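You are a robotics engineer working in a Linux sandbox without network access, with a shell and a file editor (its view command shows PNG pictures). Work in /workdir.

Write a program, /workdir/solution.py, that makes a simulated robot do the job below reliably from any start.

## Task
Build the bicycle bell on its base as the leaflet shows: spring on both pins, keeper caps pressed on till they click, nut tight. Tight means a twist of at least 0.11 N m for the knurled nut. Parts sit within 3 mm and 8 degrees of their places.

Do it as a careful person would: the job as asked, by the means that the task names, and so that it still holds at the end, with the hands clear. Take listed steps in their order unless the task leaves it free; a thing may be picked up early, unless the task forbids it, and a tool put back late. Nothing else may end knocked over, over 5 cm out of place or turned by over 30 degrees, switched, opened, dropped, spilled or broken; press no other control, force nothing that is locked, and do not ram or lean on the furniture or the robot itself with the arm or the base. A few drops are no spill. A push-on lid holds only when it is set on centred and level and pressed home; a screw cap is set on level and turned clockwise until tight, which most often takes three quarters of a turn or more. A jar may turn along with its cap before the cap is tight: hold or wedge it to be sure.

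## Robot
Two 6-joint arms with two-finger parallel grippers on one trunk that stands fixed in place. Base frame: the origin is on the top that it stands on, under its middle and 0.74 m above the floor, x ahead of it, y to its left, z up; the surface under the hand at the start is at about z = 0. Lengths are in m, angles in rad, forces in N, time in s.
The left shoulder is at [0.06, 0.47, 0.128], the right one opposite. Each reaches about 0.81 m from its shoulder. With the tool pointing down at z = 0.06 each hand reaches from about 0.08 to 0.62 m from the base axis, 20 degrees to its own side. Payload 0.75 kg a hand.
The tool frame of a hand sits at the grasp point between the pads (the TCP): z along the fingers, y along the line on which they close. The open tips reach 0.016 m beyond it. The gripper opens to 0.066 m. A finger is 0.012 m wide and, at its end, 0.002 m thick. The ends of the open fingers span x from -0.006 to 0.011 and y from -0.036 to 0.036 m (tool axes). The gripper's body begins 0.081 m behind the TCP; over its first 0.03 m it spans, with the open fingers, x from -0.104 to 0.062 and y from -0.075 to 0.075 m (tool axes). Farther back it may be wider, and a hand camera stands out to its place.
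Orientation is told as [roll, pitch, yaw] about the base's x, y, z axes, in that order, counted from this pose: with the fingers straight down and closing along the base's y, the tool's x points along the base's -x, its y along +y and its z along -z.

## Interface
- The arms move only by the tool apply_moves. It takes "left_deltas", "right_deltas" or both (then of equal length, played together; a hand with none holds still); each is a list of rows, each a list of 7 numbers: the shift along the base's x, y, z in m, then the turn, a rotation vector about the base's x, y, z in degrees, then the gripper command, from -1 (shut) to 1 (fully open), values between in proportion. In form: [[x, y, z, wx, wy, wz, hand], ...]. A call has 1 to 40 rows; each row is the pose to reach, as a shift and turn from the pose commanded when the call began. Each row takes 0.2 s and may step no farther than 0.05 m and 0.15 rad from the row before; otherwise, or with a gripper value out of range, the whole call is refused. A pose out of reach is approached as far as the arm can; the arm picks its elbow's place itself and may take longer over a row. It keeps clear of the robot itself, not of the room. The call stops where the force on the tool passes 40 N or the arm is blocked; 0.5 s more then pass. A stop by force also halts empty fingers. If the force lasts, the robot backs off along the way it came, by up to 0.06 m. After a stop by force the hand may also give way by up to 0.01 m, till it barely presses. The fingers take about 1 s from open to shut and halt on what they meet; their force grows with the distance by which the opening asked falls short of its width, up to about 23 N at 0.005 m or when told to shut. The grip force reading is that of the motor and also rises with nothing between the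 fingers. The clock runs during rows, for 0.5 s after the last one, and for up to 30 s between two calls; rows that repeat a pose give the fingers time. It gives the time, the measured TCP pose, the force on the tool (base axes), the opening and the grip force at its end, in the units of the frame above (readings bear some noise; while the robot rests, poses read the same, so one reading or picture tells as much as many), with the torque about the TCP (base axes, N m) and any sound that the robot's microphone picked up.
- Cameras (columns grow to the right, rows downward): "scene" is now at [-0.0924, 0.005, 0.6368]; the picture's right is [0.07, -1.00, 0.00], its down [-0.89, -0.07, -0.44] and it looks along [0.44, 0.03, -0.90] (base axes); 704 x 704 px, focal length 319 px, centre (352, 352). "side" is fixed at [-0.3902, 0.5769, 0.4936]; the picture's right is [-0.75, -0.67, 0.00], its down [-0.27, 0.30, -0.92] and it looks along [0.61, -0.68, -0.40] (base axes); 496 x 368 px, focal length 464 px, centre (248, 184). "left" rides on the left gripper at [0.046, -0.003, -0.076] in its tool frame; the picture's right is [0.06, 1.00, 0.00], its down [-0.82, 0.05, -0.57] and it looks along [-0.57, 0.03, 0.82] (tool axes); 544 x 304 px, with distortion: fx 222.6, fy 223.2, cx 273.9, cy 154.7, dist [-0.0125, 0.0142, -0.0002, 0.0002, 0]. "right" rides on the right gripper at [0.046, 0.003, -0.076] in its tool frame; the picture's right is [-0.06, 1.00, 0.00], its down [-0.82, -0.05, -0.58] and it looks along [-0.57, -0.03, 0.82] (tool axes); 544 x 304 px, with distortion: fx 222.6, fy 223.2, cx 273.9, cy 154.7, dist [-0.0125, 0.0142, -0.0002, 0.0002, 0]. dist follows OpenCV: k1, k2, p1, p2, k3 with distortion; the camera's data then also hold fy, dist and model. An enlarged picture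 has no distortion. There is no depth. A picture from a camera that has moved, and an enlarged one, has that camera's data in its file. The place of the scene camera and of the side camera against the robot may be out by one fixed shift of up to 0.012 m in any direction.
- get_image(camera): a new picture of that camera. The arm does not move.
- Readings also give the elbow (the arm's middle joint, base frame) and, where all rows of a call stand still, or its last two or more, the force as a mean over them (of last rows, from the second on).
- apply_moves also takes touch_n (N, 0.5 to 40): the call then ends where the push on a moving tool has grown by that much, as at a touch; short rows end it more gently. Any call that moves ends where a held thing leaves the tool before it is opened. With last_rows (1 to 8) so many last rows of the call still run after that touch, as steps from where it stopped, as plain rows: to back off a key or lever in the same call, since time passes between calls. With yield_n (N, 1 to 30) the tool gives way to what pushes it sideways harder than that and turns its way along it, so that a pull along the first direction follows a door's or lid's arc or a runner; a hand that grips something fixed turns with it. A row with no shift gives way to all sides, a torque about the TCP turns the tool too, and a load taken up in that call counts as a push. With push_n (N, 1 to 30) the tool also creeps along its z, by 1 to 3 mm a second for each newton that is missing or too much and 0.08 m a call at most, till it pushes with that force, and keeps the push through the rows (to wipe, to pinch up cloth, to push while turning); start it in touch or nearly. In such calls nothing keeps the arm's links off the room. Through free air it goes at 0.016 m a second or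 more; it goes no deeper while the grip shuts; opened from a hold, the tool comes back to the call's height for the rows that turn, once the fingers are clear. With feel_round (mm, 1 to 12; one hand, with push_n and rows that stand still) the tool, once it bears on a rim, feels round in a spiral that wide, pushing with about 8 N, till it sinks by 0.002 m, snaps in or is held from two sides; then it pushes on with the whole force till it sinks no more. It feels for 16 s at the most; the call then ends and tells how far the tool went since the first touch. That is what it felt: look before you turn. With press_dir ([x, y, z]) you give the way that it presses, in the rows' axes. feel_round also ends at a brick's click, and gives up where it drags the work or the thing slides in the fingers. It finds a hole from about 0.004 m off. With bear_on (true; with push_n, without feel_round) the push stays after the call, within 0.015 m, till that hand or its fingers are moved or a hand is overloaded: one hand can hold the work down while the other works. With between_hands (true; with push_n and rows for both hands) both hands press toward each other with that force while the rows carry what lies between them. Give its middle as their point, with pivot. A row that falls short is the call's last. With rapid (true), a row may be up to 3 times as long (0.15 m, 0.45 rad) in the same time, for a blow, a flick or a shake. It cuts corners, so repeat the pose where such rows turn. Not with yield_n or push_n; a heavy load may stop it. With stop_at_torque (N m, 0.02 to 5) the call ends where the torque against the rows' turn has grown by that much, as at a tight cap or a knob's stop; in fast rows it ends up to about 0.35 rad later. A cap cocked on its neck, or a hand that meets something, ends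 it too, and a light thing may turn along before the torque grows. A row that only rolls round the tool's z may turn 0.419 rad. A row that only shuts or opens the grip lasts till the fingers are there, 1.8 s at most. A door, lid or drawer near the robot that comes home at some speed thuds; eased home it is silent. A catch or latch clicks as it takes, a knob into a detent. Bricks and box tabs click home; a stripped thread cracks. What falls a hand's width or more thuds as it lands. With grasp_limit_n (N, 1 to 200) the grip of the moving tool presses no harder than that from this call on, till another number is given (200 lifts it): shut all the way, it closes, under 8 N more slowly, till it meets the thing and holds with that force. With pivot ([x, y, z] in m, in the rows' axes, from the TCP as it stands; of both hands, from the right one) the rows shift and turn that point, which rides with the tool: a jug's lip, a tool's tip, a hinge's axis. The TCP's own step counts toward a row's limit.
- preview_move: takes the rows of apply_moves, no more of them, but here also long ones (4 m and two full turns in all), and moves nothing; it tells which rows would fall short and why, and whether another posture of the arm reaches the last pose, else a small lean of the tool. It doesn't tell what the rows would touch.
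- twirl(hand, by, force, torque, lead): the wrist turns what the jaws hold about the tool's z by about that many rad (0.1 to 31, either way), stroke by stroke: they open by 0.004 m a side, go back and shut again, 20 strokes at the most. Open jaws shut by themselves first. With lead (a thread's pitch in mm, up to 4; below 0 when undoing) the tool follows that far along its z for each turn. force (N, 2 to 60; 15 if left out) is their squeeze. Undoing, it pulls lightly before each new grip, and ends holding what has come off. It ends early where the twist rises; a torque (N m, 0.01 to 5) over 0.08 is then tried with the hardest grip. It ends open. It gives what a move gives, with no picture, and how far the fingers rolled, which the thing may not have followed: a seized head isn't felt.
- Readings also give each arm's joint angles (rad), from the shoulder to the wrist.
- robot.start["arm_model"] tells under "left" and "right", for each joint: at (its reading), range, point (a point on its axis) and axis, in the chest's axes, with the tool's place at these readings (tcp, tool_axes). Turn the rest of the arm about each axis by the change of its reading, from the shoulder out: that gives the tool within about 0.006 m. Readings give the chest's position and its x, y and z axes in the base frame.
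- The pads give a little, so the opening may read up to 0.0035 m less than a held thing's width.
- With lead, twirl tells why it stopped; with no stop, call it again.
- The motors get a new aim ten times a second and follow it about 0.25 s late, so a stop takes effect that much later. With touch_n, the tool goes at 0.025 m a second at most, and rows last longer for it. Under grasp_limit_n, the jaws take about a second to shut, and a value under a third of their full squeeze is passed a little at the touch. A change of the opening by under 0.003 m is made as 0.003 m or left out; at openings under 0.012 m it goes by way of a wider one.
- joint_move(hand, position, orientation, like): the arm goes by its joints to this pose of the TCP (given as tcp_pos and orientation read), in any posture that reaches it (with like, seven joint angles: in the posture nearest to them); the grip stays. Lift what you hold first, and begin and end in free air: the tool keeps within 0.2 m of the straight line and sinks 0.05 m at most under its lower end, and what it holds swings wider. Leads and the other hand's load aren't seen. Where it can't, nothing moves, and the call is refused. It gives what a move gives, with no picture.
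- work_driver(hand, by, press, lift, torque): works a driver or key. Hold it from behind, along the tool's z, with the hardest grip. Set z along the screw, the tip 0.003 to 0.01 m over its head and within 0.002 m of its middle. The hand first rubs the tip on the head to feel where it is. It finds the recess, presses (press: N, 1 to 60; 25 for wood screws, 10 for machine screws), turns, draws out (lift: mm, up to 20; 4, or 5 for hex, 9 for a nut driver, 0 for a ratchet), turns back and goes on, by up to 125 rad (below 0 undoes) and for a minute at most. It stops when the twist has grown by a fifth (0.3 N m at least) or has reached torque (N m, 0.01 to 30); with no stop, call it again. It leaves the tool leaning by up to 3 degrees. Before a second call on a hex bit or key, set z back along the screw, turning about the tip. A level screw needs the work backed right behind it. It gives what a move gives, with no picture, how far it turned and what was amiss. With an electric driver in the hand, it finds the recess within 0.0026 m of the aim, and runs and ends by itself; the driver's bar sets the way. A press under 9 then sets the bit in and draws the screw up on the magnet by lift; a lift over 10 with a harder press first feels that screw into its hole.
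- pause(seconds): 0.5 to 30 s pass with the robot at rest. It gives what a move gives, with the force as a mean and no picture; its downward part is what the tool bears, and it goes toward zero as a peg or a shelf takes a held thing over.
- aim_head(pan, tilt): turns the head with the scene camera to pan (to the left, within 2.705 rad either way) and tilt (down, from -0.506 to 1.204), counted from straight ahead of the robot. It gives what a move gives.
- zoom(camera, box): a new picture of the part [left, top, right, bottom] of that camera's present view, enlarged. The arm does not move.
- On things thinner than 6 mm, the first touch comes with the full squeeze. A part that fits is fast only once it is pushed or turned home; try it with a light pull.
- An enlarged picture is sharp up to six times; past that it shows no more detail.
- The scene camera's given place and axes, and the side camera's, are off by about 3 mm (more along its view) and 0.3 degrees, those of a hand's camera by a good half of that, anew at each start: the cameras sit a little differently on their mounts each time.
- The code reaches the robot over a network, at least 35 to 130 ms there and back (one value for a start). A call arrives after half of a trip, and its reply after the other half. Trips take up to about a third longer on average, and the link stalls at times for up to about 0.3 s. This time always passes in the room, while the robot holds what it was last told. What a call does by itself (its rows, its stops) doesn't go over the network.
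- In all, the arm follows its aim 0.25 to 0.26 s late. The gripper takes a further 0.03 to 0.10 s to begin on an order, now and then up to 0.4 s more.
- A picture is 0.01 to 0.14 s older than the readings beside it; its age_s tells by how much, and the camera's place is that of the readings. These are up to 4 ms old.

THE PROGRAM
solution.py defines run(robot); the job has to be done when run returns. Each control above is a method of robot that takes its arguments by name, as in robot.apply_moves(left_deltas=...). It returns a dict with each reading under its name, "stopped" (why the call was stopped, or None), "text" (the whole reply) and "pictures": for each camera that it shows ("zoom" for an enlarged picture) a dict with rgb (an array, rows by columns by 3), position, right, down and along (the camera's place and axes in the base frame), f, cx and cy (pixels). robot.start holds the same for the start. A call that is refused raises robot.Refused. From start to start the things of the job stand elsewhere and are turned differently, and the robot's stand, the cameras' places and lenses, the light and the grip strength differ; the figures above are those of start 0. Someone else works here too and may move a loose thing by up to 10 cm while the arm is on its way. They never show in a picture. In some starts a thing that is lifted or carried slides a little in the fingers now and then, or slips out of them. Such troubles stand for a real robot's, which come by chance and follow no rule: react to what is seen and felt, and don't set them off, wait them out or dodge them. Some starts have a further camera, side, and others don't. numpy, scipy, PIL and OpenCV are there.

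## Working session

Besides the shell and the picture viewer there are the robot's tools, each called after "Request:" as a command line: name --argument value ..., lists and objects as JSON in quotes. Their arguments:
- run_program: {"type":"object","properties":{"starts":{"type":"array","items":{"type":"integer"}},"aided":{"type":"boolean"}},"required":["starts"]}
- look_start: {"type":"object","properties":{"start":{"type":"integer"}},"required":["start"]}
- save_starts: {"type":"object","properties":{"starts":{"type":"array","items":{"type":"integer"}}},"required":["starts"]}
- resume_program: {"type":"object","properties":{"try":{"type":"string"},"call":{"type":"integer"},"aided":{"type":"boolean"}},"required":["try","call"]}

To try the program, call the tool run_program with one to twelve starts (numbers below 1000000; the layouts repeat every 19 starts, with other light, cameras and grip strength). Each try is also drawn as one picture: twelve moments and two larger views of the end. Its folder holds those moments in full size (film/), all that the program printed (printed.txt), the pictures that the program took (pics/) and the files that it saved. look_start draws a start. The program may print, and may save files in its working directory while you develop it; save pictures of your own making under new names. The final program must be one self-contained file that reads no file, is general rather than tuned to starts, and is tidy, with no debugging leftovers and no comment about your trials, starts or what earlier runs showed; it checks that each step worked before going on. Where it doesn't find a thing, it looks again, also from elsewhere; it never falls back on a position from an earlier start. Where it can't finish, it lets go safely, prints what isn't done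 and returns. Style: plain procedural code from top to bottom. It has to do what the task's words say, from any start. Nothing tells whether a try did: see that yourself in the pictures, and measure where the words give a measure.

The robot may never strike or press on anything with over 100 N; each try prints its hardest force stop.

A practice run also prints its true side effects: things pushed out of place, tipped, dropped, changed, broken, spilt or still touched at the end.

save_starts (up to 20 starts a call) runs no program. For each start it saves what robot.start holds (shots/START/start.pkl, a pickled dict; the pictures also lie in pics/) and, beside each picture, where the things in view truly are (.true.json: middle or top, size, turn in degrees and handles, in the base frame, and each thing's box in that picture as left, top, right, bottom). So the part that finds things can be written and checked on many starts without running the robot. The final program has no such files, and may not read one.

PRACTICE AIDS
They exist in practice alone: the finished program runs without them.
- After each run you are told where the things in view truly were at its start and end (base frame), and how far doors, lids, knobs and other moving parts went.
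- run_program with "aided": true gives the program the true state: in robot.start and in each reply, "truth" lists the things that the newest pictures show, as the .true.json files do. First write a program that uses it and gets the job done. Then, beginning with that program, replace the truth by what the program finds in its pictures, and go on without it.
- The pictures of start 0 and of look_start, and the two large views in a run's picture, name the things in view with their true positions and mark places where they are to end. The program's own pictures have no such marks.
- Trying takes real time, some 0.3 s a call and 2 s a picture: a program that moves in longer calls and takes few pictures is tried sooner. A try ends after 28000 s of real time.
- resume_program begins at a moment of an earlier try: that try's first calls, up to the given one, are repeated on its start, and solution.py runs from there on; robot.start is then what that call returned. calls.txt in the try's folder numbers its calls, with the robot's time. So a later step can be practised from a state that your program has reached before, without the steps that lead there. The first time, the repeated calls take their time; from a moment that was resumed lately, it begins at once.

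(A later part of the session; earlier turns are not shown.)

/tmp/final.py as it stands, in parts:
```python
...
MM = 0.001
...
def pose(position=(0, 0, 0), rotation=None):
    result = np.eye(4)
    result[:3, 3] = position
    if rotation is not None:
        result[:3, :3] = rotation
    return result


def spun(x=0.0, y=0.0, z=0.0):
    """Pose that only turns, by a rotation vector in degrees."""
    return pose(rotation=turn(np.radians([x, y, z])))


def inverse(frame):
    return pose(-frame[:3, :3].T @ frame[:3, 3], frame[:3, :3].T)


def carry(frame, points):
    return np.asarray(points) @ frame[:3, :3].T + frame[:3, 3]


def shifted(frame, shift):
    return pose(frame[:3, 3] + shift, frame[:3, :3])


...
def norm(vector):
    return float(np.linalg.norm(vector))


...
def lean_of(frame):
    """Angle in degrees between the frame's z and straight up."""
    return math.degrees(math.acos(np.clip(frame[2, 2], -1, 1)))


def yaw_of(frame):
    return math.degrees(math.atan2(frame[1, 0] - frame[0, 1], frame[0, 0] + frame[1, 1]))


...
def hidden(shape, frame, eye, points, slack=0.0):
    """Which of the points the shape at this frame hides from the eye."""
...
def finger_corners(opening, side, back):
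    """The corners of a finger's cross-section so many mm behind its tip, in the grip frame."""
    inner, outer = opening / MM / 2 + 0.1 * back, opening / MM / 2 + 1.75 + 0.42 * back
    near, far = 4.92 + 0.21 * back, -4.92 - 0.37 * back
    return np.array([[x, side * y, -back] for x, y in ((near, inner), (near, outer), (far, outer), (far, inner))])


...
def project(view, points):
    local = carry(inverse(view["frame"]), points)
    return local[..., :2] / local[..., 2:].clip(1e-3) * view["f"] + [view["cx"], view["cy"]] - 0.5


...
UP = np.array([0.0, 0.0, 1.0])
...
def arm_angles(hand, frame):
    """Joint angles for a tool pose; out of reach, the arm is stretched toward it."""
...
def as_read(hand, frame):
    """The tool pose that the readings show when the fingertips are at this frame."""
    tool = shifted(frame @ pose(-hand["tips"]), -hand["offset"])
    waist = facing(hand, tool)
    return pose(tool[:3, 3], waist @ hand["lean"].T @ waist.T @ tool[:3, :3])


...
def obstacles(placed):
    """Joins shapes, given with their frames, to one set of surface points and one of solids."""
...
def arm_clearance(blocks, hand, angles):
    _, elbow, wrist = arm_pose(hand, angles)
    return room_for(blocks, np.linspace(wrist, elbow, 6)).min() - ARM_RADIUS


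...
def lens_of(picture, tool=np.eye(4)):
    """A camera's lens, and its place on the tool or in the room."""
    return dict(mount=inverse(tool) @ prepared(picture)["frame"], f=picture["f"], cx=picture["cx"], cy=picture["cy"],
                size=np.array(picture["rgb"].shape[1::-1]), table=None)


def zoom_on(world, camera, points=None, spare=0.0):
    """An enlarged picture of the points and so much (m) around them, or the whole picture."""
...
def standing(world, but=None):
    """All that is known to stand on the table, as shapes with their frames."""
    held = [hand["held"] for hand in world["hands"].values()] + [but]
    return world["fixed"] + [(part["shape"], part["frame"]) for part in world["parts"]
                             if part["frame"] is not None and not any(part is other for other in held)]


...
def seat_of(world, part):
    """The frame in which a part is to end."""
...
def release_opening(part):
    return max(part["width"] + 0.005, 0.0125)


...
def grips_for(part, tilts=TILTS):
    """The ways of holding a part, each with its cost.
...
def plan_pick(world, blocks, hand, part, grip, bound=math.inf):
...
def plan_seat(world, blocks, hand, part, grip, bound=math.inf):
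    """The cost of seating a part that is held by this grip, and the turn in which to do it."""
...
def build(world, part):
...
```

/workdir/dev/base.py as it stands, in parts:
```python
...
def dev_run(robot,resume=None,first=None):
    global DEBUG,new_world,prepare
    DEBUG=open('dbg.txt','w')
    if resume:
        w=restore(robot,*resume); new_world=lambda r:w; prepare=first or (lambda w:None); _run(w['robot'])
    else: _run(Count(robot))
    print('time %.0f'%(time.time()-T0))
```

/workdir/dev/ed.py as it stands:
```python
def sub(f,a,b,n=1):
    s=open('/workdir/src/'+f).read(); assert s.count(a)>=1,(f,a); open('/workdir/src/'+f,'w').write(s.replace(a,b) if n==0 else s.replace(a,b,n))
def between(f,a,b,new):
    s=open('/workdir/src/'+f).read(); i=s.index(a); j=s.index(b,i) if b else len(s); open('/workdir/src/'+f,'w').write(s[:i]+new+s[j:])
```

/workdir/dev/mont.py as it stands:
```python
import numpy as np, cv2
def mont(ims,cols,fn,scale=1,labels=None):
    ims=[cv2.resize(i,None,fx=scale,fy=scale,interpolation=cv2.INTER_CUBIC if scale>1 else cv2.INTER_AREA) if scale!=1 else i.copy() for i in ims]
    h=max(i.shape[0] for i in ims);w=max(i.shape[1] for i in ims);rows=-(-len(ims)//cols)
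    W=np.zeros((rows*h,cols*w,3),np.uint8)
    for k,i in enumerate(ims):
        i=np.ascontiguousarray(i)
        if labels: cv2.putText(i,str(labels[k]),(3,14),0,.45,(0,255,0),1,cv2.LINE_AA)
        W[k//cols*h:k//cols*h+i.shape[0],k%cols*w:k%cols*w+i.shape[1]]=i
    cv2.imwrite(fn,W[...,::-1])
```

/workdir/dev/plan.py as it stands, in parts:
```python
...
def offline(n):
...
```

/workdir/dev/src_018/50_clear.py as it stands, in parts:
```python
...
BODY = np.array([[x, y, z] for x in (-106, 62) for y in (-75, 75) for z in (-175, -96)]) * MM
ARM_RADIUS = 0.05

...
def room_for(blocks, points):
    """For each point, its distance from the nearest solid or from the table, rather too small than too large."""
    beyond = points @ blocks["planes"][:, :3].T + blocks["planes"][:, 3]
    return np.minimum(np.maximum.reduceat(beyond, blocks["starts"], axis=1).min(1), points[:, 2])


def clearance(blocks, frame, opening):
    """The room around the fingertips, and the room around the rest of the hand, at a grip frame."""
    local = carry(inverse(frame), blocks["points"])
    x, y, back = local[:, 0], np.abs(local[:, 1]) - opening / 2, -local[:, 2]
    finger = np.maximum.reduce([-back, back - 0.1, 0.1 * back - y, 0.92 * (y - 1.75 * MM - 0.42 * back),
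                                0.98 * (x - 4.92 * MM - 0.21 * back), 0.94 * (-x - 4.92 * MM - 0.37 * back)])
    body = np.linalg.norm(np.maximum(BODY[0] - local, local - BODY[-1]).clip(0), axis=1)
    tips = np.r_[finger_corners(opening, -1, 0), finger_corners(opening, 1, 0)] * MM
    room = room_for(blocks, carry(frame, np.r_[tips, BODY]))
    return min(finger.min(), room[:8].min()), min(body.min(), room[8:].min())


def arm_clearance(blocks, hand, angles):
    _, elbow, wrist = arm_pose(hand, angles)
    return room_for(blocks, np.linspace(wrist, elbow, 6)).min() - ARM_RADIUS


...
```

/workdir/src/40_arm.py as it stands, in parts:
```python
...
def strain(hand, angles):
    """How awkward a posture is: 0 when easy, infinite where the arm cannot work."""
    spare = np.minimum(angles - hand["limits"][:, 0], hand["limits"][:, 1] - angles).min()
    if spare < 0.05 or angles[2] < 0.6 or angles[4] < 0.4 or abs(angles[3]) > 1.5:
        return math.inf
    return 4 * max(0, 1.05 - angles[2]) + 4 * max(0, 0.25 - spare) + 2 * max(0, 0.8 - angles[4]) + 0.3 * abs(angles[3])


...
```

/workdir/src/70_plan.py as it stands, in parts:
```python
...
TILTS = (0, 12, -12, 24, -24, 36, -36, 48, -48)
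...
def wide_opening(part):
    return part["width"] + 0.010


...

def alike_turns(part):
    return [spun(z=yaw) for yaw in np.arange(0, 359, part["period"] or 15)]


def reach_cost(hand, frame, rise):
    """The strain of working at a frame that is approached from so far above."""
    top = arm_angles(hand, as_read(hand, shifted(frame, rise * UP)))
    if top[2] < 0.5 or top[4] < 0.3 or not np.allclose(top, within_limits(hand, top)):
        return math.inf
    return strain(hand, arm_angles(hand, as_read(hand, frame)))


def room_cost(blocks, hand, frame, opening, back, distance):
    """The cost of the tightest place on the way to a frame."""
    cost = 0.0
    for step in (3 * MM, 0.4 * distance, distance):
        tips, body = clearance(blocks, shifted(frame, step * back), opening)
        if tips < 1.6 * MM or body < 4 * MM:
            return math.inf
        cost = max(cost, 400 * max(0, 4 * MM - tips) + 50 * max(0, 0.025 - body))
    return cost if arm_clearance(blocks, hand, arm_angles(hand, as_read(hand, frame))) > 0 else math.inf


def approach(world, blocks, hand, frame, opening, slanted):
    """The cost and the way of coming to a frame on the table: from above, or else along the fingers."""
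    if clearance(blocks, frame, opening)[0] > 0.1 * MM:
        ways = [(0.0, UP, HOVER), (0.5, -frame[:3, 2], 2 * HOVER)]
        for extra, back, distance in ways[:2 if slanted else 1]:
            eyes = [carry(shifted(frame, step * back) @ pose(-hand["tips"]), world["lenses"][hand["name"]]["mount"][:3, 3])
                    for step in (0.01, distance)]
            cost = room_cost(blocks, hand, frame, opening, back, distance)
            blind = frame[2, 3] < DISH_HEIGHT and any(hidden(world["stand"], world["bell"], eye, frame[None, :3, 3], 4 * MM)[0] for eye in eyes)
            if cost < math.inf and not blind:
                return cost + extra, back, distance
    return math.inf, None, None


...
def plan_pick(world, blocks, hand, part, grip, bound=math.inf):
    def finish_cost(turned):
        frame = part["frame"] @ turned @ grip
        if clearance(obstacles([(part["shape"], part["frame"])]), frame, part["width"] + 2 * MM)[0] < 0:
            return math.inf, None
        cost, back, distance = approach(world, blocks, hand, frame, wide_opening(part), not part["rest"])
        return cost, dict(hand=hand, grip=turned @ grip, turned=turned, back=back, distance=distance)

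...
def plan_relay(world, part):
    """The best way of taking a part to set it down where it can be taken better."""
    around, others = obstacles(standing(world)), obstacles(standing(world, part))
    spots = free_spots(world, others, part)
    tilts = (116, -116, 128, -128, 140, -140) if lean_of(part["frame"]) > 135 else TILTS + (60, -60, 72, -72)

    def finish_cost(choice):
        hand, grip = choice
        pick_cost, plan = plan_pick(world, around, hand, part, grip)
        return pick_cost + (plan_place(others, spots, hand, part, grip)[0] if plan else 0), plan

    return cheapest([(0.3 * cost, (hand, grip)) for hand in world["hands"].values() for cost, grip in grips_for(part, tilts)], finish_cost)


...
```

View /tmp/m.png

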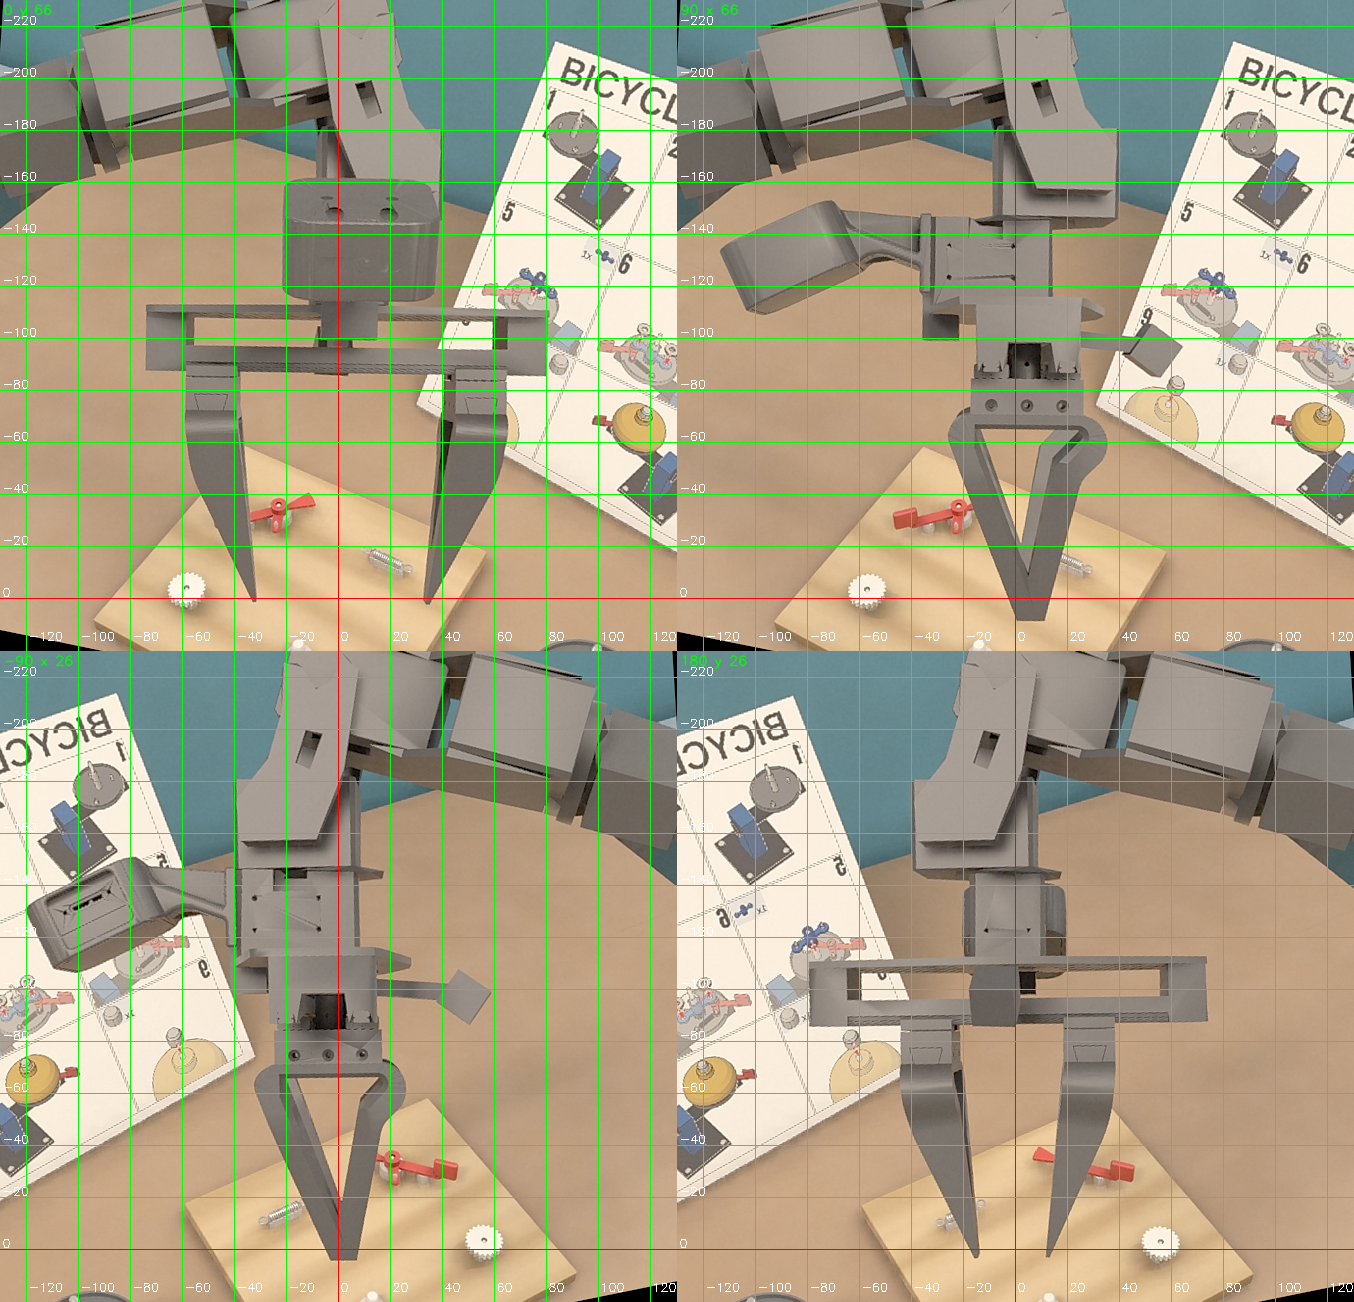

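```bash
cd /workdir
python - <<'EOF'
exec(open('dev/ed.py').read())
between('50_clear.py','BODY = ','ARM_RADIUS','''# Boxes in the grip frame around the rail, the hand's camera, the motor with its bracket, and the wrist.
BODY = np.array([[[-26, -77, -114], [23, 77, -86]], [[-43, -14, -114], [61, 14, -86]],
                 [[-116, -27, -154], [30, 27, -106]], [[-42, -38, -230], [36, 38, -114]]]) * MM
BODY_CORNERS = np.array([corner for low, high in BODY for corner in itertools.product(*zip(low, high))])
''')
between('50_clear.py','def clearance(','def arm_clearance','''def clearance(blocks, frame, opening):
    """The room around the fingers, and the room around the rest of the hand, at a grip frame."""
    local = carry(inverse(frame), blocks["points"])
    local = np.r_[local[np.linalg.norm(local + 0.1 * UP, axis=1) < 0.2], [[0, 0, 1]]]
    x, y, back = local[:, 0], np.abs(local[:, 1]) - opening / 2, -local[:, 2]
    near, far, outer = (np.interp(back, [0, 0.04, 0.056], np.array(sizes) * MM)
                        for sizes in ([4.92, 13.3, 24], [4.92, 19.7, 31], [1.75, 18.6, 27]))
    finger = np.maximum.reduce([-back, back - 0.09, 0.1 * back - y, 0.92 * (y - outer), 0.98 * (x - near), 0.94 * (-x - far)])
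    body = np.linalg.norm(np.maximum(BODY[:, :1] - local, local - BODY[:, 1:]).clip(0), axis=2)
    tips = np.r_[finger_corners(opening, -1, 0), finger_corners(opening, 1, 0)] * MM
    room = room_for(blocks, carry(frame, np.r_[tips, BODY_CORNERS]))
    return min(finger.min(), room[:8].min()), min(body.min(), room[8:].min())


''')
sub('70_plan.py','body < 4 * MM','body < 6 * MM')
sub('70_plan.py','50 * max(0, 0.025 - body)','50 * max(0, 0.03 - body)')
sub('70_plan.py','wide_opening(part), not part["rest"])','wide_opening(part),\n                                        not part["rest"] or part["kind"] == "spring")')
EOF
(python dev/plan.py "range(0,10)" > /tmp/p0.txt 2>&1 & python dev/plan.py "range(10,19)" > /tmp/p1.txt 2>&1; wait); cat /tmp/p0.txt /tmp/p1.txt;  for a in "8 nut" "17 nut"; do python /tmp/why.py $a 7; done
```

```text
0: leL0(0.4) TL0 spL12(1.0) geL12(0.4) roL12(0.6) riL-24(1.1) riR12(0.6) caR24(1.2) Pl2 caR-12(0.8) Pl2 TL0 doL0(0.0) [nuR0(0.4)>[16 -6  0]] nuL0(0.0) Sl0.0 13s
1: leL0(0.2) TL0 spL12(1.2) geL0(0.5) roL24s(1.6) riR24(1.1) riR12(0.6) caR24(1.2) Pl2 caR12(0.7) Pl2 TL0 doL24(0.9) nuL0(1.0) Sl0.0 10s
2: leL0(0.2) TL0 spL12(0.6) geL12(0.3) roL-12(0.8) riL-12(1.4) riR24(1.1) caR36(2.0) Pl2 caR-24(1.2) Pl2 TL0 doR-24(1.1) nuL0(0.2) Sl0.0 11s
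3: leL0(0.2) TL0 spL12(0.7) geL12(0.3) roL0(0.1) riR-12(0.6) riR0(0.3) caR-12(0.8) Pl2 caR0(0.4) Pl2 TL0 doR-24(0.5) [nuR24(2.1)>[32  0  0]] nuL0(0.0) Sl0.0 11s
4: leL24(1.4) TR0 spR-24(1.6) geR-24(1.4) roR0(0.0) riR0(0.3) riR0(0.3) caR0(0.4) Pr2 caR0(0.4) Pr2 TR0 doR0(0.1) [nuR140(6.7)>[27  2  2]] [nuR-48(2.8)>[22  2  1]] nuR0(0.0) Sr0.0 11s
5: leL0(0.4) TL0 spL24(1.6) geL12(0.4) roL-12(0.6) riR-12(0.6) riR0(0.3) caR-12(0.8) Pl2 caR0(0.4) Pr2 TL0 doR-12(0.5) nuL0(0.8) Sl0.0 10s
6: leL0(0.3) TL0 spL12(0.7) geL12(0.4) roL12(0.2) riR-24(1.1) riR12(0.6) caR24(1.2) Pl2 caR12(0.8) Pl2 TL0 doL-24(0.5) nuL0(0.0) Sl0.0 8s
7: leL0(0.4) TL0 spL36s(3.2) geL12(0.4) roL12(0.7) riL-12(0.7) riR-12(0.6) caR-24(1.2) Pl2 caR12(0.8) Pl2 TL0 doR24(0.5) [nuR0(0.2)>[30  0  0]] nuL0(0.0) Sl0.0 13s
8: leR12(0.8) TR0 spR-12(1.0) geR-12(0.4) roR0(0.0) riL-12(0.6) riL0(0.3) caL-12(0.8) Pr2 caL0(0.4) Pr2 TL0 doL0(0.3) nut-FAIL Sr0.0 11s
9: leL12(0.5) TR0 spR12(1.4) geL24(1.1) [roL-72(4.3)>[22  6  1]] roR-12(0.7) riR0(0.3) riR0(0.3) caR0(0.4) Pr2 caR0(0.4) Pr2 TR0 doR0(0.0) nuR0(0.1) Sr0.0 10s
10: leL0(0.3) TL0 spL12(1.0) geL12(0.4) roL-12(0.1) riR-12(1.1) riR12(0.6) caR-12(1.2) Pl2 caR12(0.8) Pl2 TL0 doR24(0.5) [nuR0(0.0)>[12 -4  0]] nuL0(0.0) Sl0.0 11s
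11: leL0(0.3) TL0 spL12(1.4) geL12(0.4) roL-24(0.9) riL-24(1.1) riR-24(1.1) caR36(2.0) Pl2 caR-24(1.3) Pl2 TL0 doR36(1.2) [nuR0(0.0)>[14  0  0]] nuL0(0.0) Sl0.0 9s
12: leL0(0.3) TL0 spL0(1.7) geL0(0.6) roR12(0.3) riR0(0.6) riR0(0.3) caR12(0.8) Pl2 caR12(0.8) Pr2 TL0 doR0(0.2) [nuR48(3.6)>[12 -6  0]] nuR0(0.1) Sr0.0 11s
13: leL0(0.3) TL0 spL12(0.7) geL12(0.4) roL12(0.3) riR-12(0.6) riR0(0.3) caR-12(0.8) Pl2 caR0(0.4) Pl2 TL0 doR-12(0.5) nuR0(0.9) Sl0.0 8s
14: leL12(0.7) TL0 spL12(1.1) geL12(0.6) roR-12(0.2) riR12(0.6) riR0(0.3) caR12(0.8) Pl2 caR0(0.4) Pr2 TR-12 doR-12(0.5) nuR0(0.8) Sr0.6 9s
15: leL0(0.3) TL0 spL-12(0.7) geL12(0.3) roL0(0.0) riL-24(1.1) riR24(1.1) caR36(2.0) Pl2 caR24(1.2) Pl2 TL0 doR-24(1.1) nuL0(2.4) Sl0.0 8s
16: leL0(0.3) TL0 spL12(0.7) geL0(0.5) roL-12(0.3) riR0(0.3) riR0(0.3) caR0(0.4) Pl2 caR0(0.4) Pr2 TL0 doR0(0.0) nuR0(0.8) Sl0.0 8s
17: leL0(0.3) TL0 spL12(1.3) geL12(0.4) roL0(0.0) riL0(0.5) riL-12(0.9) caL-24(1.5) Pl2 caR-24(1.2) Pl2 TL0 doR36(1.2) nut-FAIL Sl0.0 8s
18: leL0(0.3) TL0 spL-12(1.4) geL12(0.4) roR12(0.3) riR-12(0.6) riR0(0.3) caR-12(0.8) Pl2 caR0(0.4) Pl2 TL0 doR-12(0.4) nuR0(0.4) Sl0.0 8s
8 nut 410
-7.4 l yaw -0 tilt 0 lean 0 head -174 reach 0.0 own 1.1 c0 -4.4 arm 39 [ -4.6 -11.4   1.   -4.6  -3.4   1. ]
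-7.4 r yaw -0 tilt 0 lean 0 head -174 reach 0.0 own 1.1 c0 -4.4 arm 39 [ -4.6 -11.4   1.   -4.6  -3.4   1. ]
-9.5 l yaw -120 tilt -24 lean 24 head 66 reach 1.8 own 1.0 c0 -5.7 arm 6 [ -7.9 -11.    0.   -5.7  -5.5   0. ]
-9.5 r yaw -120 tilt -24 lean 24 head 66 reach 0.7 own 1.0 c0 -5.7 arm 51 [ -7.9 -11.    0.   -5.7  -5.5   0. ]
-9.7 l yaw 60 tilt 24 lean 24 head -114 reach 1.8 own 1.0 c0 -2.7 arm 6 [-5.9 -8.5  0.  -2.2 -5.7  0. ]
-9.7 r yaw 60 tilt 24 lean 24 head -114 reach 0.7 own 1.0 c0 -2.7 arm 51 [-5.9 -8.5  0.  -2.2 -5.7  0. ]
-9.9 l yaw -0 tilt -12 lean 12 head -174 reach 0.1 own 1.1 c0 -6.5 arm 34 [-6.6 -5.9  1.  -9.3 -8.8  1. ]
17 nut 294
0.9 r yaw 105 tilt -36 lean 36 head 142 reach 1.1 own 0.9 c0 1.5 arm 4 [1.8 5.4 0.  3.3 5.6 0. ]
0.5 r yaw 105 tilt -24 lean 24 head 142 reach 1.0 own 1.0 c0 1.4 arm 47 [ 1.1 13.3  1.   2.  12.2  1. ]
-0.8 r yaw 90 tilt -36 lean 36 head 127 reach 0.2 own 1.1 c0 -0.4 arm 16 [-0.3  6.7  0.   0.7  5.2  0. ]
-1.4 r yaw -90 tilt 36 lean 36 head -53 reach 0.2 own 1.1 c0 0.6 arm 16 [0.1 4.1 0.  1.5 2.5 0. ]
-1.8 r yaw -90 tilt 24 lean 24 head -53 reach 0.2 own 1.1 c0 -0.9 arm 55 [-0.8 19.7  1.  -0.3 19.   1. ]
-2.4 l yaw 120 tilt -12 lean 12 head 157 reach 0.8 own 0.9 c0 -2.4 arm 49 [-1.1 10.7  1.  -0.4 11.2  1. ]
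-2.4 r yaw 120 tilt -12 lean 12 head 157 reach 1.7 own 0.9 c0 -2.4 arm 49 [-1.1 10.7  1.  -0.4 11.2  1. ]
```

```bash
cd /workdir; cat > /tmp/why2.py <<'EOF'
exec(open('/workdir/dev/plan.py').read().split("if __name__")[0])
n,kind=int(sys.argv[1]),sys.argv[2]; w=offline(n)
for p in w['parts']:
    if p['kind']==kind: break
    p['frame']=seat_of(w,p); p['built']=True
around,others=obstacles(standing(w)),obstacles(standing(w,p)); hand=w['hands']['left']; rows=[]
for c,grip in grips_for(p,(0,12,-12)):
    sc,t=plan_seat(w,others,hand,p,grip); pc,pl=plan_pick(w,around,hand,p,grip)
    if pl and t is not None:
        f=shifted(seat_of(w,p)@t@grip,(p['drop']+2*MM)*UP)
        rows.append((c+sc+pc,c,sc,pc,*np.array(clearance(others,f,release_opening(p)))*1e3,*np.array(clearance(around,shifted(p['frame']@pl['grip'],3*MM*UP),wide_opening(p)))*1e3))
print(np.array(sorted(rows))[:6])
EOF
python /tmp/why2.py 3 gear; python /tmp/why2.py 11 rotor; python /tmp/why2.py 0 spring
sed -i 's/^    p\[.frame.\]=seat_of(w,p); p\[.built.\]=True/    if len(sys.argv)<5: p["frame"]=seat_of(w,p); p["built"]=True/' /tmp/why.py; for a in "8 nut" "17 nut"; do python /tmp/why.py $a 7 e; done
```

```text
[[ 0.342  0.118  0.195  0.03   3.649 45.73   5.457 45.443]
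 [ 0.342  0.118  0.195  0.03   3.649 45.73   5.457 31.331]
 [ 0.481  0.     0.48   0.001  2.801 40.146  5.514 43.128]]
[[ 1.008  0.118  0.019  0.871  4.609 52.912  4.579 13.365]
 [ 1.053  0.118  0.004  0.931  4.607 52.915  4.579 12.385]
 [ 1.067  0.118  0.024  0.925  4.619 52.981  4.579 12.285]
 [ 1.071  0.118  0.011  0.943  4.648 52.927  4.221 12.338]
 [ 1.072  0.118  0.005  0.949  4.593 52.993  4.579 12.025]
 [ 1.106  0.118  0.033  0.955  4.689 52.916  4.68  12.369]]
[[ 0.983  0.118  0.487  0.379  2.921 37.465  4.869 23.948]
 [ 1.174  0.118  0.487  0.57   2.921 37.465  4.869 20.129]
 [ 1.627  0.     0.857  0.77   1.857 40.103  4.939 14.615]]
8 nut 410
-6.2 l yaw -0 tilt 0 lean 0 head -174 reach 0.0 own 1.1 c0 -4.4 arm 39 [-4.6 -2.2  1.  -4.6 -2.2  1. ]
-6.2 r yaw -0 tilt 0 lean 0 head -174 reach 0.0 own 1.1 c0 -4.4 arm 39 [-4.6 -2.2  1.  -4.6 -2.2  1. ]
-8.0 l yaw -0 tilt -12 lean 12 head -174 reach 0.1 own 1.1 c0 -6.5 arm 34 [-6.3 -4.   1.  -7.9 -4.6  1. ]
-8.0 r yaw -0 tilt -12 lean 12 head -174 reach 0.1 own 1.1 c0 -6.5 arm 34 [-6.3 -4.   1.  -7.9 -4.6  1. ]
-8.4 r yaw 75 tilt 24 lean 24 head -99 reach 0.9 own 1.0 c0 -6.9 arm 51 [-8.9 -2.9  0.  -6.9 -1.7  0. ]
-8.9 l yaw -30 tilt 0 lean 0 head 156 reach 0.0 own 1.0 c0 -1.9 arm 39 [-1.9 -4.9  1.  -1.9 -9.4  1. ]
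-8.9 r yaw -30 tilt 0 lean 0 head 156 reach 0.0 own 1.0 c0 -1.9 arm 39 [-1.9 -4.9  1.  -1.9 -9.4  1. ]
17 nut 294
0.9 r yaw 105 tilt -36 lean 36 head 142 reach 1.1 own 0.9 c0 1.5 arm 4 [1.8 5.4 0.  3.3 5.6 0. ]
0.5 r yaw 105 tilt -24 lean 24 head 142 reach 1.0 own 1.0 c0 1.4 arm 47 [ 1.1 13.3  1.   2.  12.2  1. ]
-0.8 r yaw 90 tilt -36 lean 36 head 127 reach 0.2 own 1.1 c0 -0.4 arm 16 [-0.3  6.7  0.   0.7  5.2  0. ]
-1.4 r yaw -90 tilt 36 lean 36 head -53 reach 0.2 own 1.1 c0 0.6 arm 16 [0.1 4.1 0.  1.5 2.5 0. ]
-1.8 r yaw -90 tilt 24 lean 24 head -53 reach 0.2 own 1.1 c0 -0.9 arm 55 [-0.8 20.   1.  -0.3 19.   1. ]
-1.9 l yaw 165 tilt -36 lean 36 head -158 reach 0.8 own 0.9 c0 -0.4 arm 25 [-0.7  4.3  0.  -0.4  2.9  0. ]
-2.4 l yaw 120 tilt -12 lean 12 head 157 reach 0.8 own 0.9 c0 -2.4 arm 51 [-1.1 18.7  1.  -0.4 18.7  1. ]
```

```bash
cd /workdir; python - <<'EOF'
exec(open('dev/ed.py').read())
sub('50_clear.py','[0, 0.04, 0.056], np','[-0.01, 0.04, 0.056], np')
sub('50_clear.py','([4.92, 13.3, 24], [4.92, 19.7, 31], [1.75, 18.6, 27])','([2.8, 13.3, 24], [1.2, 19.7, 31], [-2.4, 18.6, 27])')
EOF
python /tmp/why.py 8 nut 500 | grep "^.* r .*lean \(48\|60\)" | head -12; python - <<'EOF'
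exec(open('/workdir/dev/plan.py').read().split("if __name__")[0])
w=offline(8); 
for s,f in w['fixed']: print(f[:3,3]*1e3,yaw_of(f))
for p in w['parts']: print(p['name'],p['frame'][:3,3]*1e3)
r=w['robot']; w['lenses']['scene']=lens_of(r.scene); w['shift']=np.zeros(3)
v=zoom_on(w,'scene',np.array([.1,-.08,0]),.2)
im=v['rgb'].copy()
for s,f in w['fixed']:
    for so in s['solids']:
        h=cv2.convexHull(project(v,carry(f,so['corners'])).astype(np.int32)); cv2.polylines(im,[h],True,(0,255,0),1)
cv2.imwrite('/tmp/m.png',im[...,::-1])
EOF
```

```text
-11.0 r yaw -45 tilt -60 lean 60 head 141 reach 0.4 own 1.1 c0 -9.2 arm 19 [-10.2  -7.2   0.   -9.5  -6.1   0. ]
-11.0 r yaw -30 tilt -48 lean 48 head 156 reach 0.3 own 1.0 c0 -8.9 arm 6 [ -9.5  -6.2   1.  -10.   -8.4   0. ]
-11.1 r yaw 180 tilt -48 lean 48 head 6 reach 0.3 own 1.1 c0 -9.4 arm 7 [ -9.6  -4.7   0.  -10.  -14.7   0. ]
-11.2 r yaw -45 tilt -48 lean 48 head 141 reach 0.4 own 1.1 c0 -8.9 arm 6 [-10.2  -4.9   1.   -9.7  -6.3   0. ]
-11.3 r yaw -0 tilt -48 lean 48 head -174 reach 0.2 own 1.1 c0 -8.6 arm 18 [-9.8 -4.   1.  -9.9 -6.3  0. ]
-11.4 r yaw 30 tilt -48 lean 48 head -144 reach 0.2 own 1.0 c0 -8.3 arm 2 [-10.2  -4.5   1.   -9.9  -6.    1. ]
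-11.4 r yaw 30 tilt -60 lean 60 head -144 reach 0.8 own 1.1 c0 -8.5 arm -8 [-10.2  -6.9   1.   -9.9  -5.9   1. ]
-11.5 r yaw -15 tilt -48 lean 48 head 171 reach 0.3 own 1.0 c0 -8.1 arm 8 [-10.   -3.6   1.  -10.1  -6.    0. ]
-11.5 r yaw 45 tilt -48 lean 48 head -129 reach 0.7 own 1.1 c0 -8.6 arm 9 [-10.2  -8.1   1.  -10.   -0.4   1. ]
-11.5 r yaw 15 tilt -48 lean 48 head -159 reach 0.2 own 1.0 c0 -8.4 arm 8 [-10.   -6.2   1.  -10.1  -8.4   0. ]
-12.2 r yaw 165 tilt 48 lean 48 head -9 reach 0.3 own 1.0 c0 -8.1 arm 8 [-10.   -8.2   1.  -10.1  -9.4   1. ]
-12.2 r yaw -0 tilt 48 lean 48 head -174 reach 0.3 own 1.1 c0 -9.4 arm 7 [ -9.6  -8.2   0.  -10.  -16.5   0. ]
[0. 0. 0.] 0.0
[132.755 -39.295  78.   ] 89.94091161138925
[ 249.794 -169.273   -1.956] 86.24339514951103
[205.138 195.699   3.012] 74.5842459088587
lever [ 202.254 -206.289   20.93 ]
spring [ 208.149 -116.487   23.132]
gear [ 296.067 -227.481   20.948]
rotor [314.297 -90.056  14.   ]
first ring [239.327 113.904  27.399]
second ring [253.95  166.922  26.851]
first cap [267.272 215.081  23.353]
second cap [279.236 258.459  22.904]
dome [346.872 182.209   0.512]
nut [ 68.794 -37.273   0.101]
```

View /tmp/m.png

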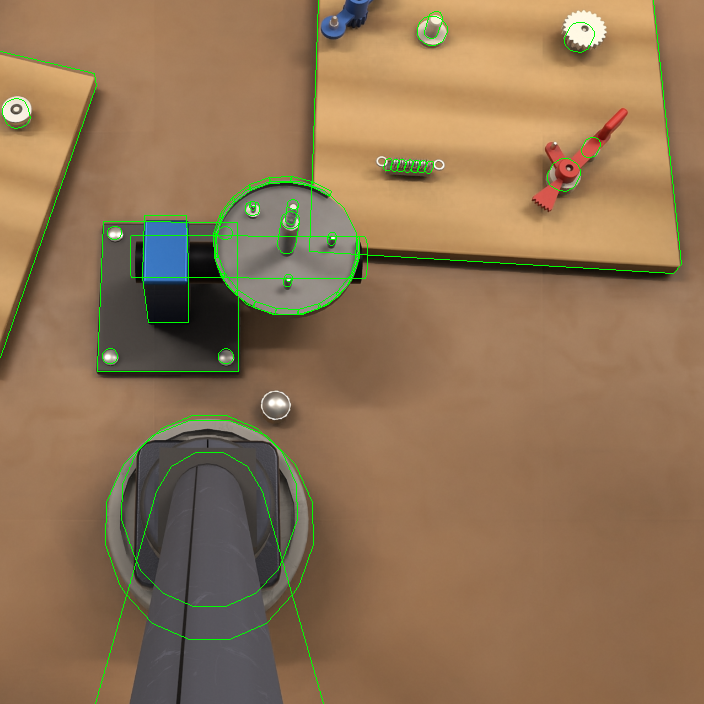

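```bash
cd /workdir; cat > /tmp/why3.py <<'EOF'
exec(open('/workdir/dev/plan.py').read().split("if __name__")[0])
n,kind=int(sys.argv[1]),sys.argv[2]; w=offline(n)
for p in w['parts']:
    if p['kind']==kind: break
    if len(sys.argv)<5: p['frame']=seat_of(w,p); p['built']=True
around=obstacles(standing(w)); rows=[]
for c,grip in grips_for(p,[s*t for t in range(0,52,6) for s in(1,-1)][1:]):
    for yaw in np.arange(0,360,7.5):
        f=p['frame']@spun(z=yaw)@grip
        if clearance(around,f,wide_opening(p))[0]<0: continue
        R=[]
        for back,d in((UP,HOVER),(-f[:3,2],2*HOVER)):
            cl=np.array([clearance(around,shifted(f,s*back),wide_opening(p)) for s in(3*MM,.4*d,d)]).min(0)
            eyes=[carry(shifted(f,s*back)@pose([0,0,-.016]),w['lenses']['left']['mount'][:3,3]) for s in(.01,d)]
            R+=[*cl*1e3,any(hidden(w['stand'],w['bell'],e,f[None,:3,3],4*MM)[0] for e in eyes)]
        for hand in w['hands'].values():
            a=arm_angles(hand,as_read(hand,f)); ac=arm_clearance(around,hand,a)
            if a[2]>.6 and ac>-.01: rows.append((max(min(R[0]*3,R[1]),min(R[3]*3,R[4])),hand['name'][0],'tilt %.0f from %.0f'%(np.degrees(math.atan2(grip[2,0],-grip[2,2])),np.degrees(math.atan2(-f[1,2],-f[0,2]))),a[2:].round(2),'arm %.0f'%(ac*1e3),np.round(R,1)))
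rows.sort(key=lambda r:-r[0]); print(n,kind,len(rows))
for r in rows[:int(sys.argv[3])]: print('%.1f'%r[0],*r[1:])
EOF
python /tmp/why3.py 8 nut 22; python /tmp/why3.py 17 nut 12
```

```text
8 nut 30
10.8 r tilt -48 from -106 [ 2.36 -2.23  0.39  2.55] arm 59 [ 1.9 15.9  0.   3.6 16.8  0. ]
10.7 r tilt -48 from -99 [ 2.38 -2.63  0.33  2.8 ] arm 51 [-2.9  9.8  0.   3.6 10.7  0. ]
9.0 r tilt -42 from -106 [ 2.3  -1.81  0.27  2.12] arm 50 [-1.9 11.   0.   3.  13.2  0. ]
8.3 r tilt 42 from -106 [ 2.3  -1.81  0.27 -1.02] arm 50 [0.7 9.  0.  3.8 8.3 0. ]
7.3 r tilt 42 from -99 [ 2.32 -2.22  0.17 -0.76] arm 38 [-3.4  5.2  0.   3.8  7.3  0. ]
6.5 r tilt 36 from -106 [ 2.23 -1.12  0.24 -1.72] arm 45 [-2.5  4.8  0.   2.4  6.5  0. ]
4.4 r tilt -48 from -114 [ 2.32 -1.93  0.47  2.4 ] arm 62 [ 1.1  9.8  0.   1.5 12.   0. ]
3.1 r tilt -48 from -92 [ 2.39 -3.12  0.3   3.12] arm 55 [-7.4  4.1  0.   1.   6.   0. ]
0.7 r tilt -42 from -99 [ 2.32 -2.22  0.17  2.38] arm 38 [-5.   3.1  0.   0.2  4.9  0. ]
0.5 r tilt 42 from -92 [ 2.32 -3.09  0.12 -0.05] arm 46 [-6.8  0.   0.   0.8  0.5  0. ]
0.0 r tilt 36 from -99 [ 2.24 -0.99  0.13 -2.  ] arm 47 [-6.1 -0.7  0.   0.2  0.   0. ]
-7.0 r tilt 48 from -114 [ 2.32 -1.93  0.47 -0.74] arm 62 [ 1.4 -7.   0.   1.8 -8.   0. ]
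-7.0 r tilt 48 from -106 [ 2.36 -2.23  0.39 -0.59] arm 59 [ 4.4 -7.   0.   3.6 -8.   0. ]
-7.0 r tilt 48 from -99 [ 2.38 -2.63  0.33 -0.34] arm 51 [ 0.8 -7.   0.   3.6 -8.   0. ]
-8.0 r tilt 48 from -92 [ 2.39 -3.12  0.3  -0.02] arm 55 [-3.7 -7.   0.   3.6 -8.   0. ]
-8.0 r tilt 48 from -84 [2.38 2.67 0.32 0.32] arm 38 [-8.2 -7.   0.   0.5 -8.   0. ]
-9.4 l tilt 0 from -180 [ 1.3  -0.    1.18  1.53] arm 39 [-0.6 -9.4  0.  -0.6 -9.4  0. ]
-9.4 r tilt 0 from -180 [1.7  0.   1.01 1.58] arm 39 [-0.6 -9.4  0.  -0.6 -9.4  0. ]
-11.1 l tilt 6 from 156 [ 1.36 -0.11  1.12 -1.92] arm 18 [  1.9 -11.1   1.    1.6 -11.4   1. ]
-11.1 r tilt 6 from 156 [ 1.66 -0.11  1.08 -1.07] arm 18 [  1.9 -11.1   1.    1.6 -11.4   1. ]
-14.3 l tilt 0 from -180 [ 1.3  -0.    1.18 -1.74] arm 39 [  2.2 -14.3   1.    1.7 -14.4   1. ]
-14.3 r tilt 0 from -180 [ 1.7   0.    1.01 -1.43] arm 39 [  2.2 -14.3   1.    1.7 -14.4   1. ]
17 nut 61
12.1 l tilt -18 from -23 [ 0.64  0.16  1.76 -2.6 ] arm 40 [ 3.1 18.   1.   4.  18.5  1. ]
11.2 r tilt -24 from -31 [ 0.7   0.41  1.52 -1.75] arm 45 [ 2.7 12.3  1.   3.8 11.2  1. ]
7.5 r tilt -24 from -38 [ 0.83  0.42  1.41 -1.66] arm 47 [ 1.3 13.3  1.   2.5 12.2  1. ]
6.7 l tilt -18 from -16 [ 0.71  0.19  1.71 -2.49] arm 42 [-0.  12.2  1.   2.2 12.9  1. ]
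5.8 r tilt -30 from -38 [ 0.83  0.53  1.42 -1.71] arm 26 [1.5 5.4 0.  2.7 5.8 0. ]
5.7 r tilt -18 from -30 [ 0.72  0.31  1.5  -1.71] arm 62 [ 1.6 17.   1.   1.9 17.2  1. ]
5.7 r tilt 36 from -46 [0.99 0.65 1.3  1.43] arm 10 [1.1 7.3 0.  2.  5.7 0. ]
5.6 r tilt -36 from -38 [ 0.83  0.63  1.44 -1.77] arm 4 [1.9 5.4 0.  3.3 5.6 0. ]
5.4 r tilt -36 from -46 [ 0.99  0.65  1.3  -1.71] arm 10 [ 0.9 10.5  0.   1.8  8.8  0. ]
4.8 r tilt 30 from -46 [0.96 0.54 1.3  1.51] arm 30 [ 0.7 10.9  0.   1.6 10.9  0. ]
3.7 r tilt -30 from -46 [ 0.96  0.54  1.3  -1.63] arm 30 [ 0.3 17.2  0.   1.2 17.3  0. ]
3.3 r tilt 24 from -46 [0.93 0.43 1.31 1.58] arm 51 [ 0.4 13.1  1.   1.1 13.2  1. ]
```

```bash
cd /workdir; python - <<'EOF'
exec(open('dev/ed.py').read())
sub('40_arm.py','''    if spare < 0.05 or angles[2] < 0.6 or angles[4] < 0.4 or abs(angles[3]) > 1.5:
        return math.inf
    return 4 * max(0, 1.05 - angles[2]) + 4 * max(0, 0.25 - spare) + 2 * max(0, 0.8 - angles[4]) + 0.3 * abs(angles[3])
''','''    if spare < 0.05 or angles[2] < 0.6 or angles[4] < 0.3 or abs(angles[3]) > 2.7:
        return math.inf
    return (4 * max(0, 1.05 - angles[2]) + 4 * max(0, 0.25 - spare) + 2 * max(0, 0.8 - angles[4])
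            + 0.3 * abs(angles[3]) + 5 * (angles[4] < 0.4 or abs(angles[3]) > 1.5))
''')
sub('70_plan.py','top[4] < 0.3 or','top[4] < 0.25 or')
sub('70_plan.py','''            blind = frame[2, 3] < DISH_HEIGHT and any(hidden(world["stand"], world["bell"], eye, frame[None, :3, 3], 4 * MM)[0] for eye in eyes)
''','''            spot = frame[None, :3, 3] + 6 * MM * UP
            blind = frame[2, 3] < DISH_HEIGHT and any(hidden(world["stand"], world["bell"], eye, spot, 4 * MM)[0] for eye in eyes)
''')
sub('70_plan.py','''def alike_turns(part):
    return [spun(z=yaw) for yaw in np.arange(0, 359, part["period"] or 15)]''','''def alike_turns(part):
    return [spun(z=yaw) for yaw in np.arange(0, 359, part["period"] or (15 if part["rest"] else 7.5))]''')
sub('70_plan.py','''    tilts = (116, -116, 128, -128, 140, -140) if lean_of(part["frame"]) > 135 else TILTS + (60, -60, 72, -72)
''','''    tilts = (116, -116, 128, -128, 140, -140) if lean_of(part["frame"]) > 135 else range(-72, 73, 6)
''')
EOF
(python dev/plan.py "range(0,10)" > /tmp/p0.txt 2>&1 & python dev/plan.py "range(10,19)" > /tmp/p1.txt 2>&1; wait); cat /tmp/p0.txt /tmp/p1.txt
```

```text
0: leL12(0.3) TL0 spL12(0.9) geL0(0.2) roL12(0.6) riL-24(1.1) riR12(0.6) caR24(1.2) Pl2 caR-12(0.8) Pl2 TL0 doL0(0.0) [nuR0(0.4)>[16 -6  0]] nuL0(0.0) Sl0.0 17s
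1: leL0(0.2) TL0 spL12(1.2) geL0(0.2) roL24s(1.6) riR24(1.1) riR12(0.6) caR24(1.2) Pl2 caR12(0.7) Pl2 TL0 doL24(0.9) nuL0(1.0) Sl0.0 13s
2: leL0(0.2) TL0 spL12(0.5) geL0(0.2) roL-12(0.8) riL-12(1.4) riR24(1.1) caR36(1.9) Pl2 caR-24(1.2) Pl2 TL0 doR-24(1.1) nuL0(0.2) Sl0.0 12s
3: leL0(0.2) TL0 spL12(0.6) geL0(0.2) roL0(0.1) riR-12(0.6) riR0(0.3) caR-12(0.8) Pl2 caR0(0.4) Pl2 TL0 doR-12(0.5) [nuL12(1.5)>[32  0  0]] nuL0(0.0) Sl0.0 23s
4: leL24(1.4) TR0 spR24(1.4) geR-24(1.3) roR0(0.0) riR0(0.3) riR0(0.3) caR0(0.4) Pr2 caR0(0.4) Pr2 TR0 doR0(0.1) [nuR140(6.7)>[27  2  2]] [nuR-48(2.8)>[22  2  1]] nuR0(0.0) Sr0.0 14s
5: leL12(0.4) TL0 spL24(1.4) geL0(0.2) roL-12(0.6) riR-12(0.6) riR0(0.3) caR-12(0.8) Pl2 caR0(0.4) Pr2 TL0 doR-12(0.5) nuL0(0.8) Sl0.0 11s
6: leL0(0.3) TL0 spL12(0.6) geL0(0.2) roL12(0.2) riR-24(1.1) riR12(0.6) caR24(1.2) Pl2 caR12(0.8) Pl2 TL0 doL-24(0.5) nuL0(0.0) Sl0.0 9s
7: leL0(0.4) TL0 spL36s(3.2) geL0(0.2) roL12(0.7) riL-12(0.7) riR-12(0.6) caR-24(1.2) Pl2 caR12(0.8) Pl2 TL0 doR24(0.5) [nuR6(0.2)>[30  0  0]] nuL0(0.0) Sl0.0 13s
8: leR12(0.7) TR12 spR-12(0.9) geR0(0.2) roR0(0.0) riL-12(0.6) riL0(0.3) caL-12(0.8) Pr2 caL0(0.4) Pr2 TL0 doL0(0.3) [nuR-54(9.3)>[28  0  0]] nuR0(0.0) Sr0.0 17s
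9: leL12(0.3) TR0 spR12(1.3) geL24(0.9) [roL-72(4.1)>[22  6  1]] roR-12(0.7) riR0(0.3) riR0(0.3) caR0(0.4) Pr2 caR0(0.4) Pr2 TR0 doR0(0.0) nuR0(0.1) Sr0.0 9s
10: leL12(0.3) TL0 spL12(0.9) geL0(0.2) roL-12(0.1) riR-12(1.1) riR12(0.6) caR-12(1.2) Pl2 caR12(0.8) Pl2 TL0 doR24(0.5) [nuR0(0.0)>[12 -4  0]] nuL0(0.0) Sl0.0 12s
11: leL0(0.3) TL0 spL24(1.3) geL0(0.2) roL-24(0.6) riL-24(1.1) riR-24(1.1) caR36(1.9) Pl2 caR-24(1.3) Pl2 TL0 doR36(1.1) [nuR6(0.0)>[14  0  0]] nuL0(0.0) Sl0.0 10s
12: leL12(0.3) TL0 spL0(1.7) geL0(0.4) roR12(0.3) riR0(0.6) riR0(0.3) caR12(0.8) Pl2 caR12(0.8) Pr2 TL0 doR0(0.2) [nuR42(3.5)>[12 -6  0]] nuR0(0.1) Sr0.0 14s
13: leL12(0.3) TL0 spL12(0.6) geL0(0.2) roL12(0.3) riR-12(0.6) riR0(0.3) caR-12(0.8) Pl2 caR0(0.4) Pl2 TL0 doR-12(0.5) nuR0(0.9) Sl0.0 9s
14: leL12(0.4) TL0 spL12(1.1) geL12(0.5) roR-12(0.2) riR12(0.6) riR0(0.3) caR12(0.8) Pl2 caR0(0.4) Pr2 TR-12 doR-12(0.5) nuR0(0.8) Sr0.6 10s
15: leL12(0.3) TL0 spL12(0.6) geL0(0.2) roL0(0.0) riL-24(1.1) riR24(1.1) caR36(1.9) Pl2 caR24(1.2) Pl2 TL0 doR-24(1.1) nuL0(2.4) Sl0.0 8s
16: leL0(0.3) TL0 spL12(0.6) geL0(0.2) roL-12(0.3) riR0(0.3) riR0(0.3) caR0(0.4) Pl2 caR0(0.4) Pr2 TL0 doR0(0.0) nuR0(0.6) Sl0.0 8s
17: leL0(0.3) TL0 spL12(1.2) geL0(0.2) roL0(0.0) riL0(0.5) riL-12(0.9) caL-24(1.5) Pl2 caR-24(1.2) Pl2 TL0 doR36(1.1) [nuL-18(2.6)>[12  4  0]] nuL0(0.0) Sl0.0 11s
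18: leL0(0.3) TL0 spL12(1.3) geL0(0.2) roR12(0.3) riR-12(0.6) riR0(0.3) caR-12(0.8) Pl2 caR0(0.4) Pl2 TL0 doR12(0.4) nuR0(0.4) Sl0.0 9s
```

```bash
cd /workdir; cat > solution.py <<'EOF'
exec(open('/workdir/dev/base.py').read())
def run(robot): dev_run(robot)
EOF
```

```text
(no output)
```

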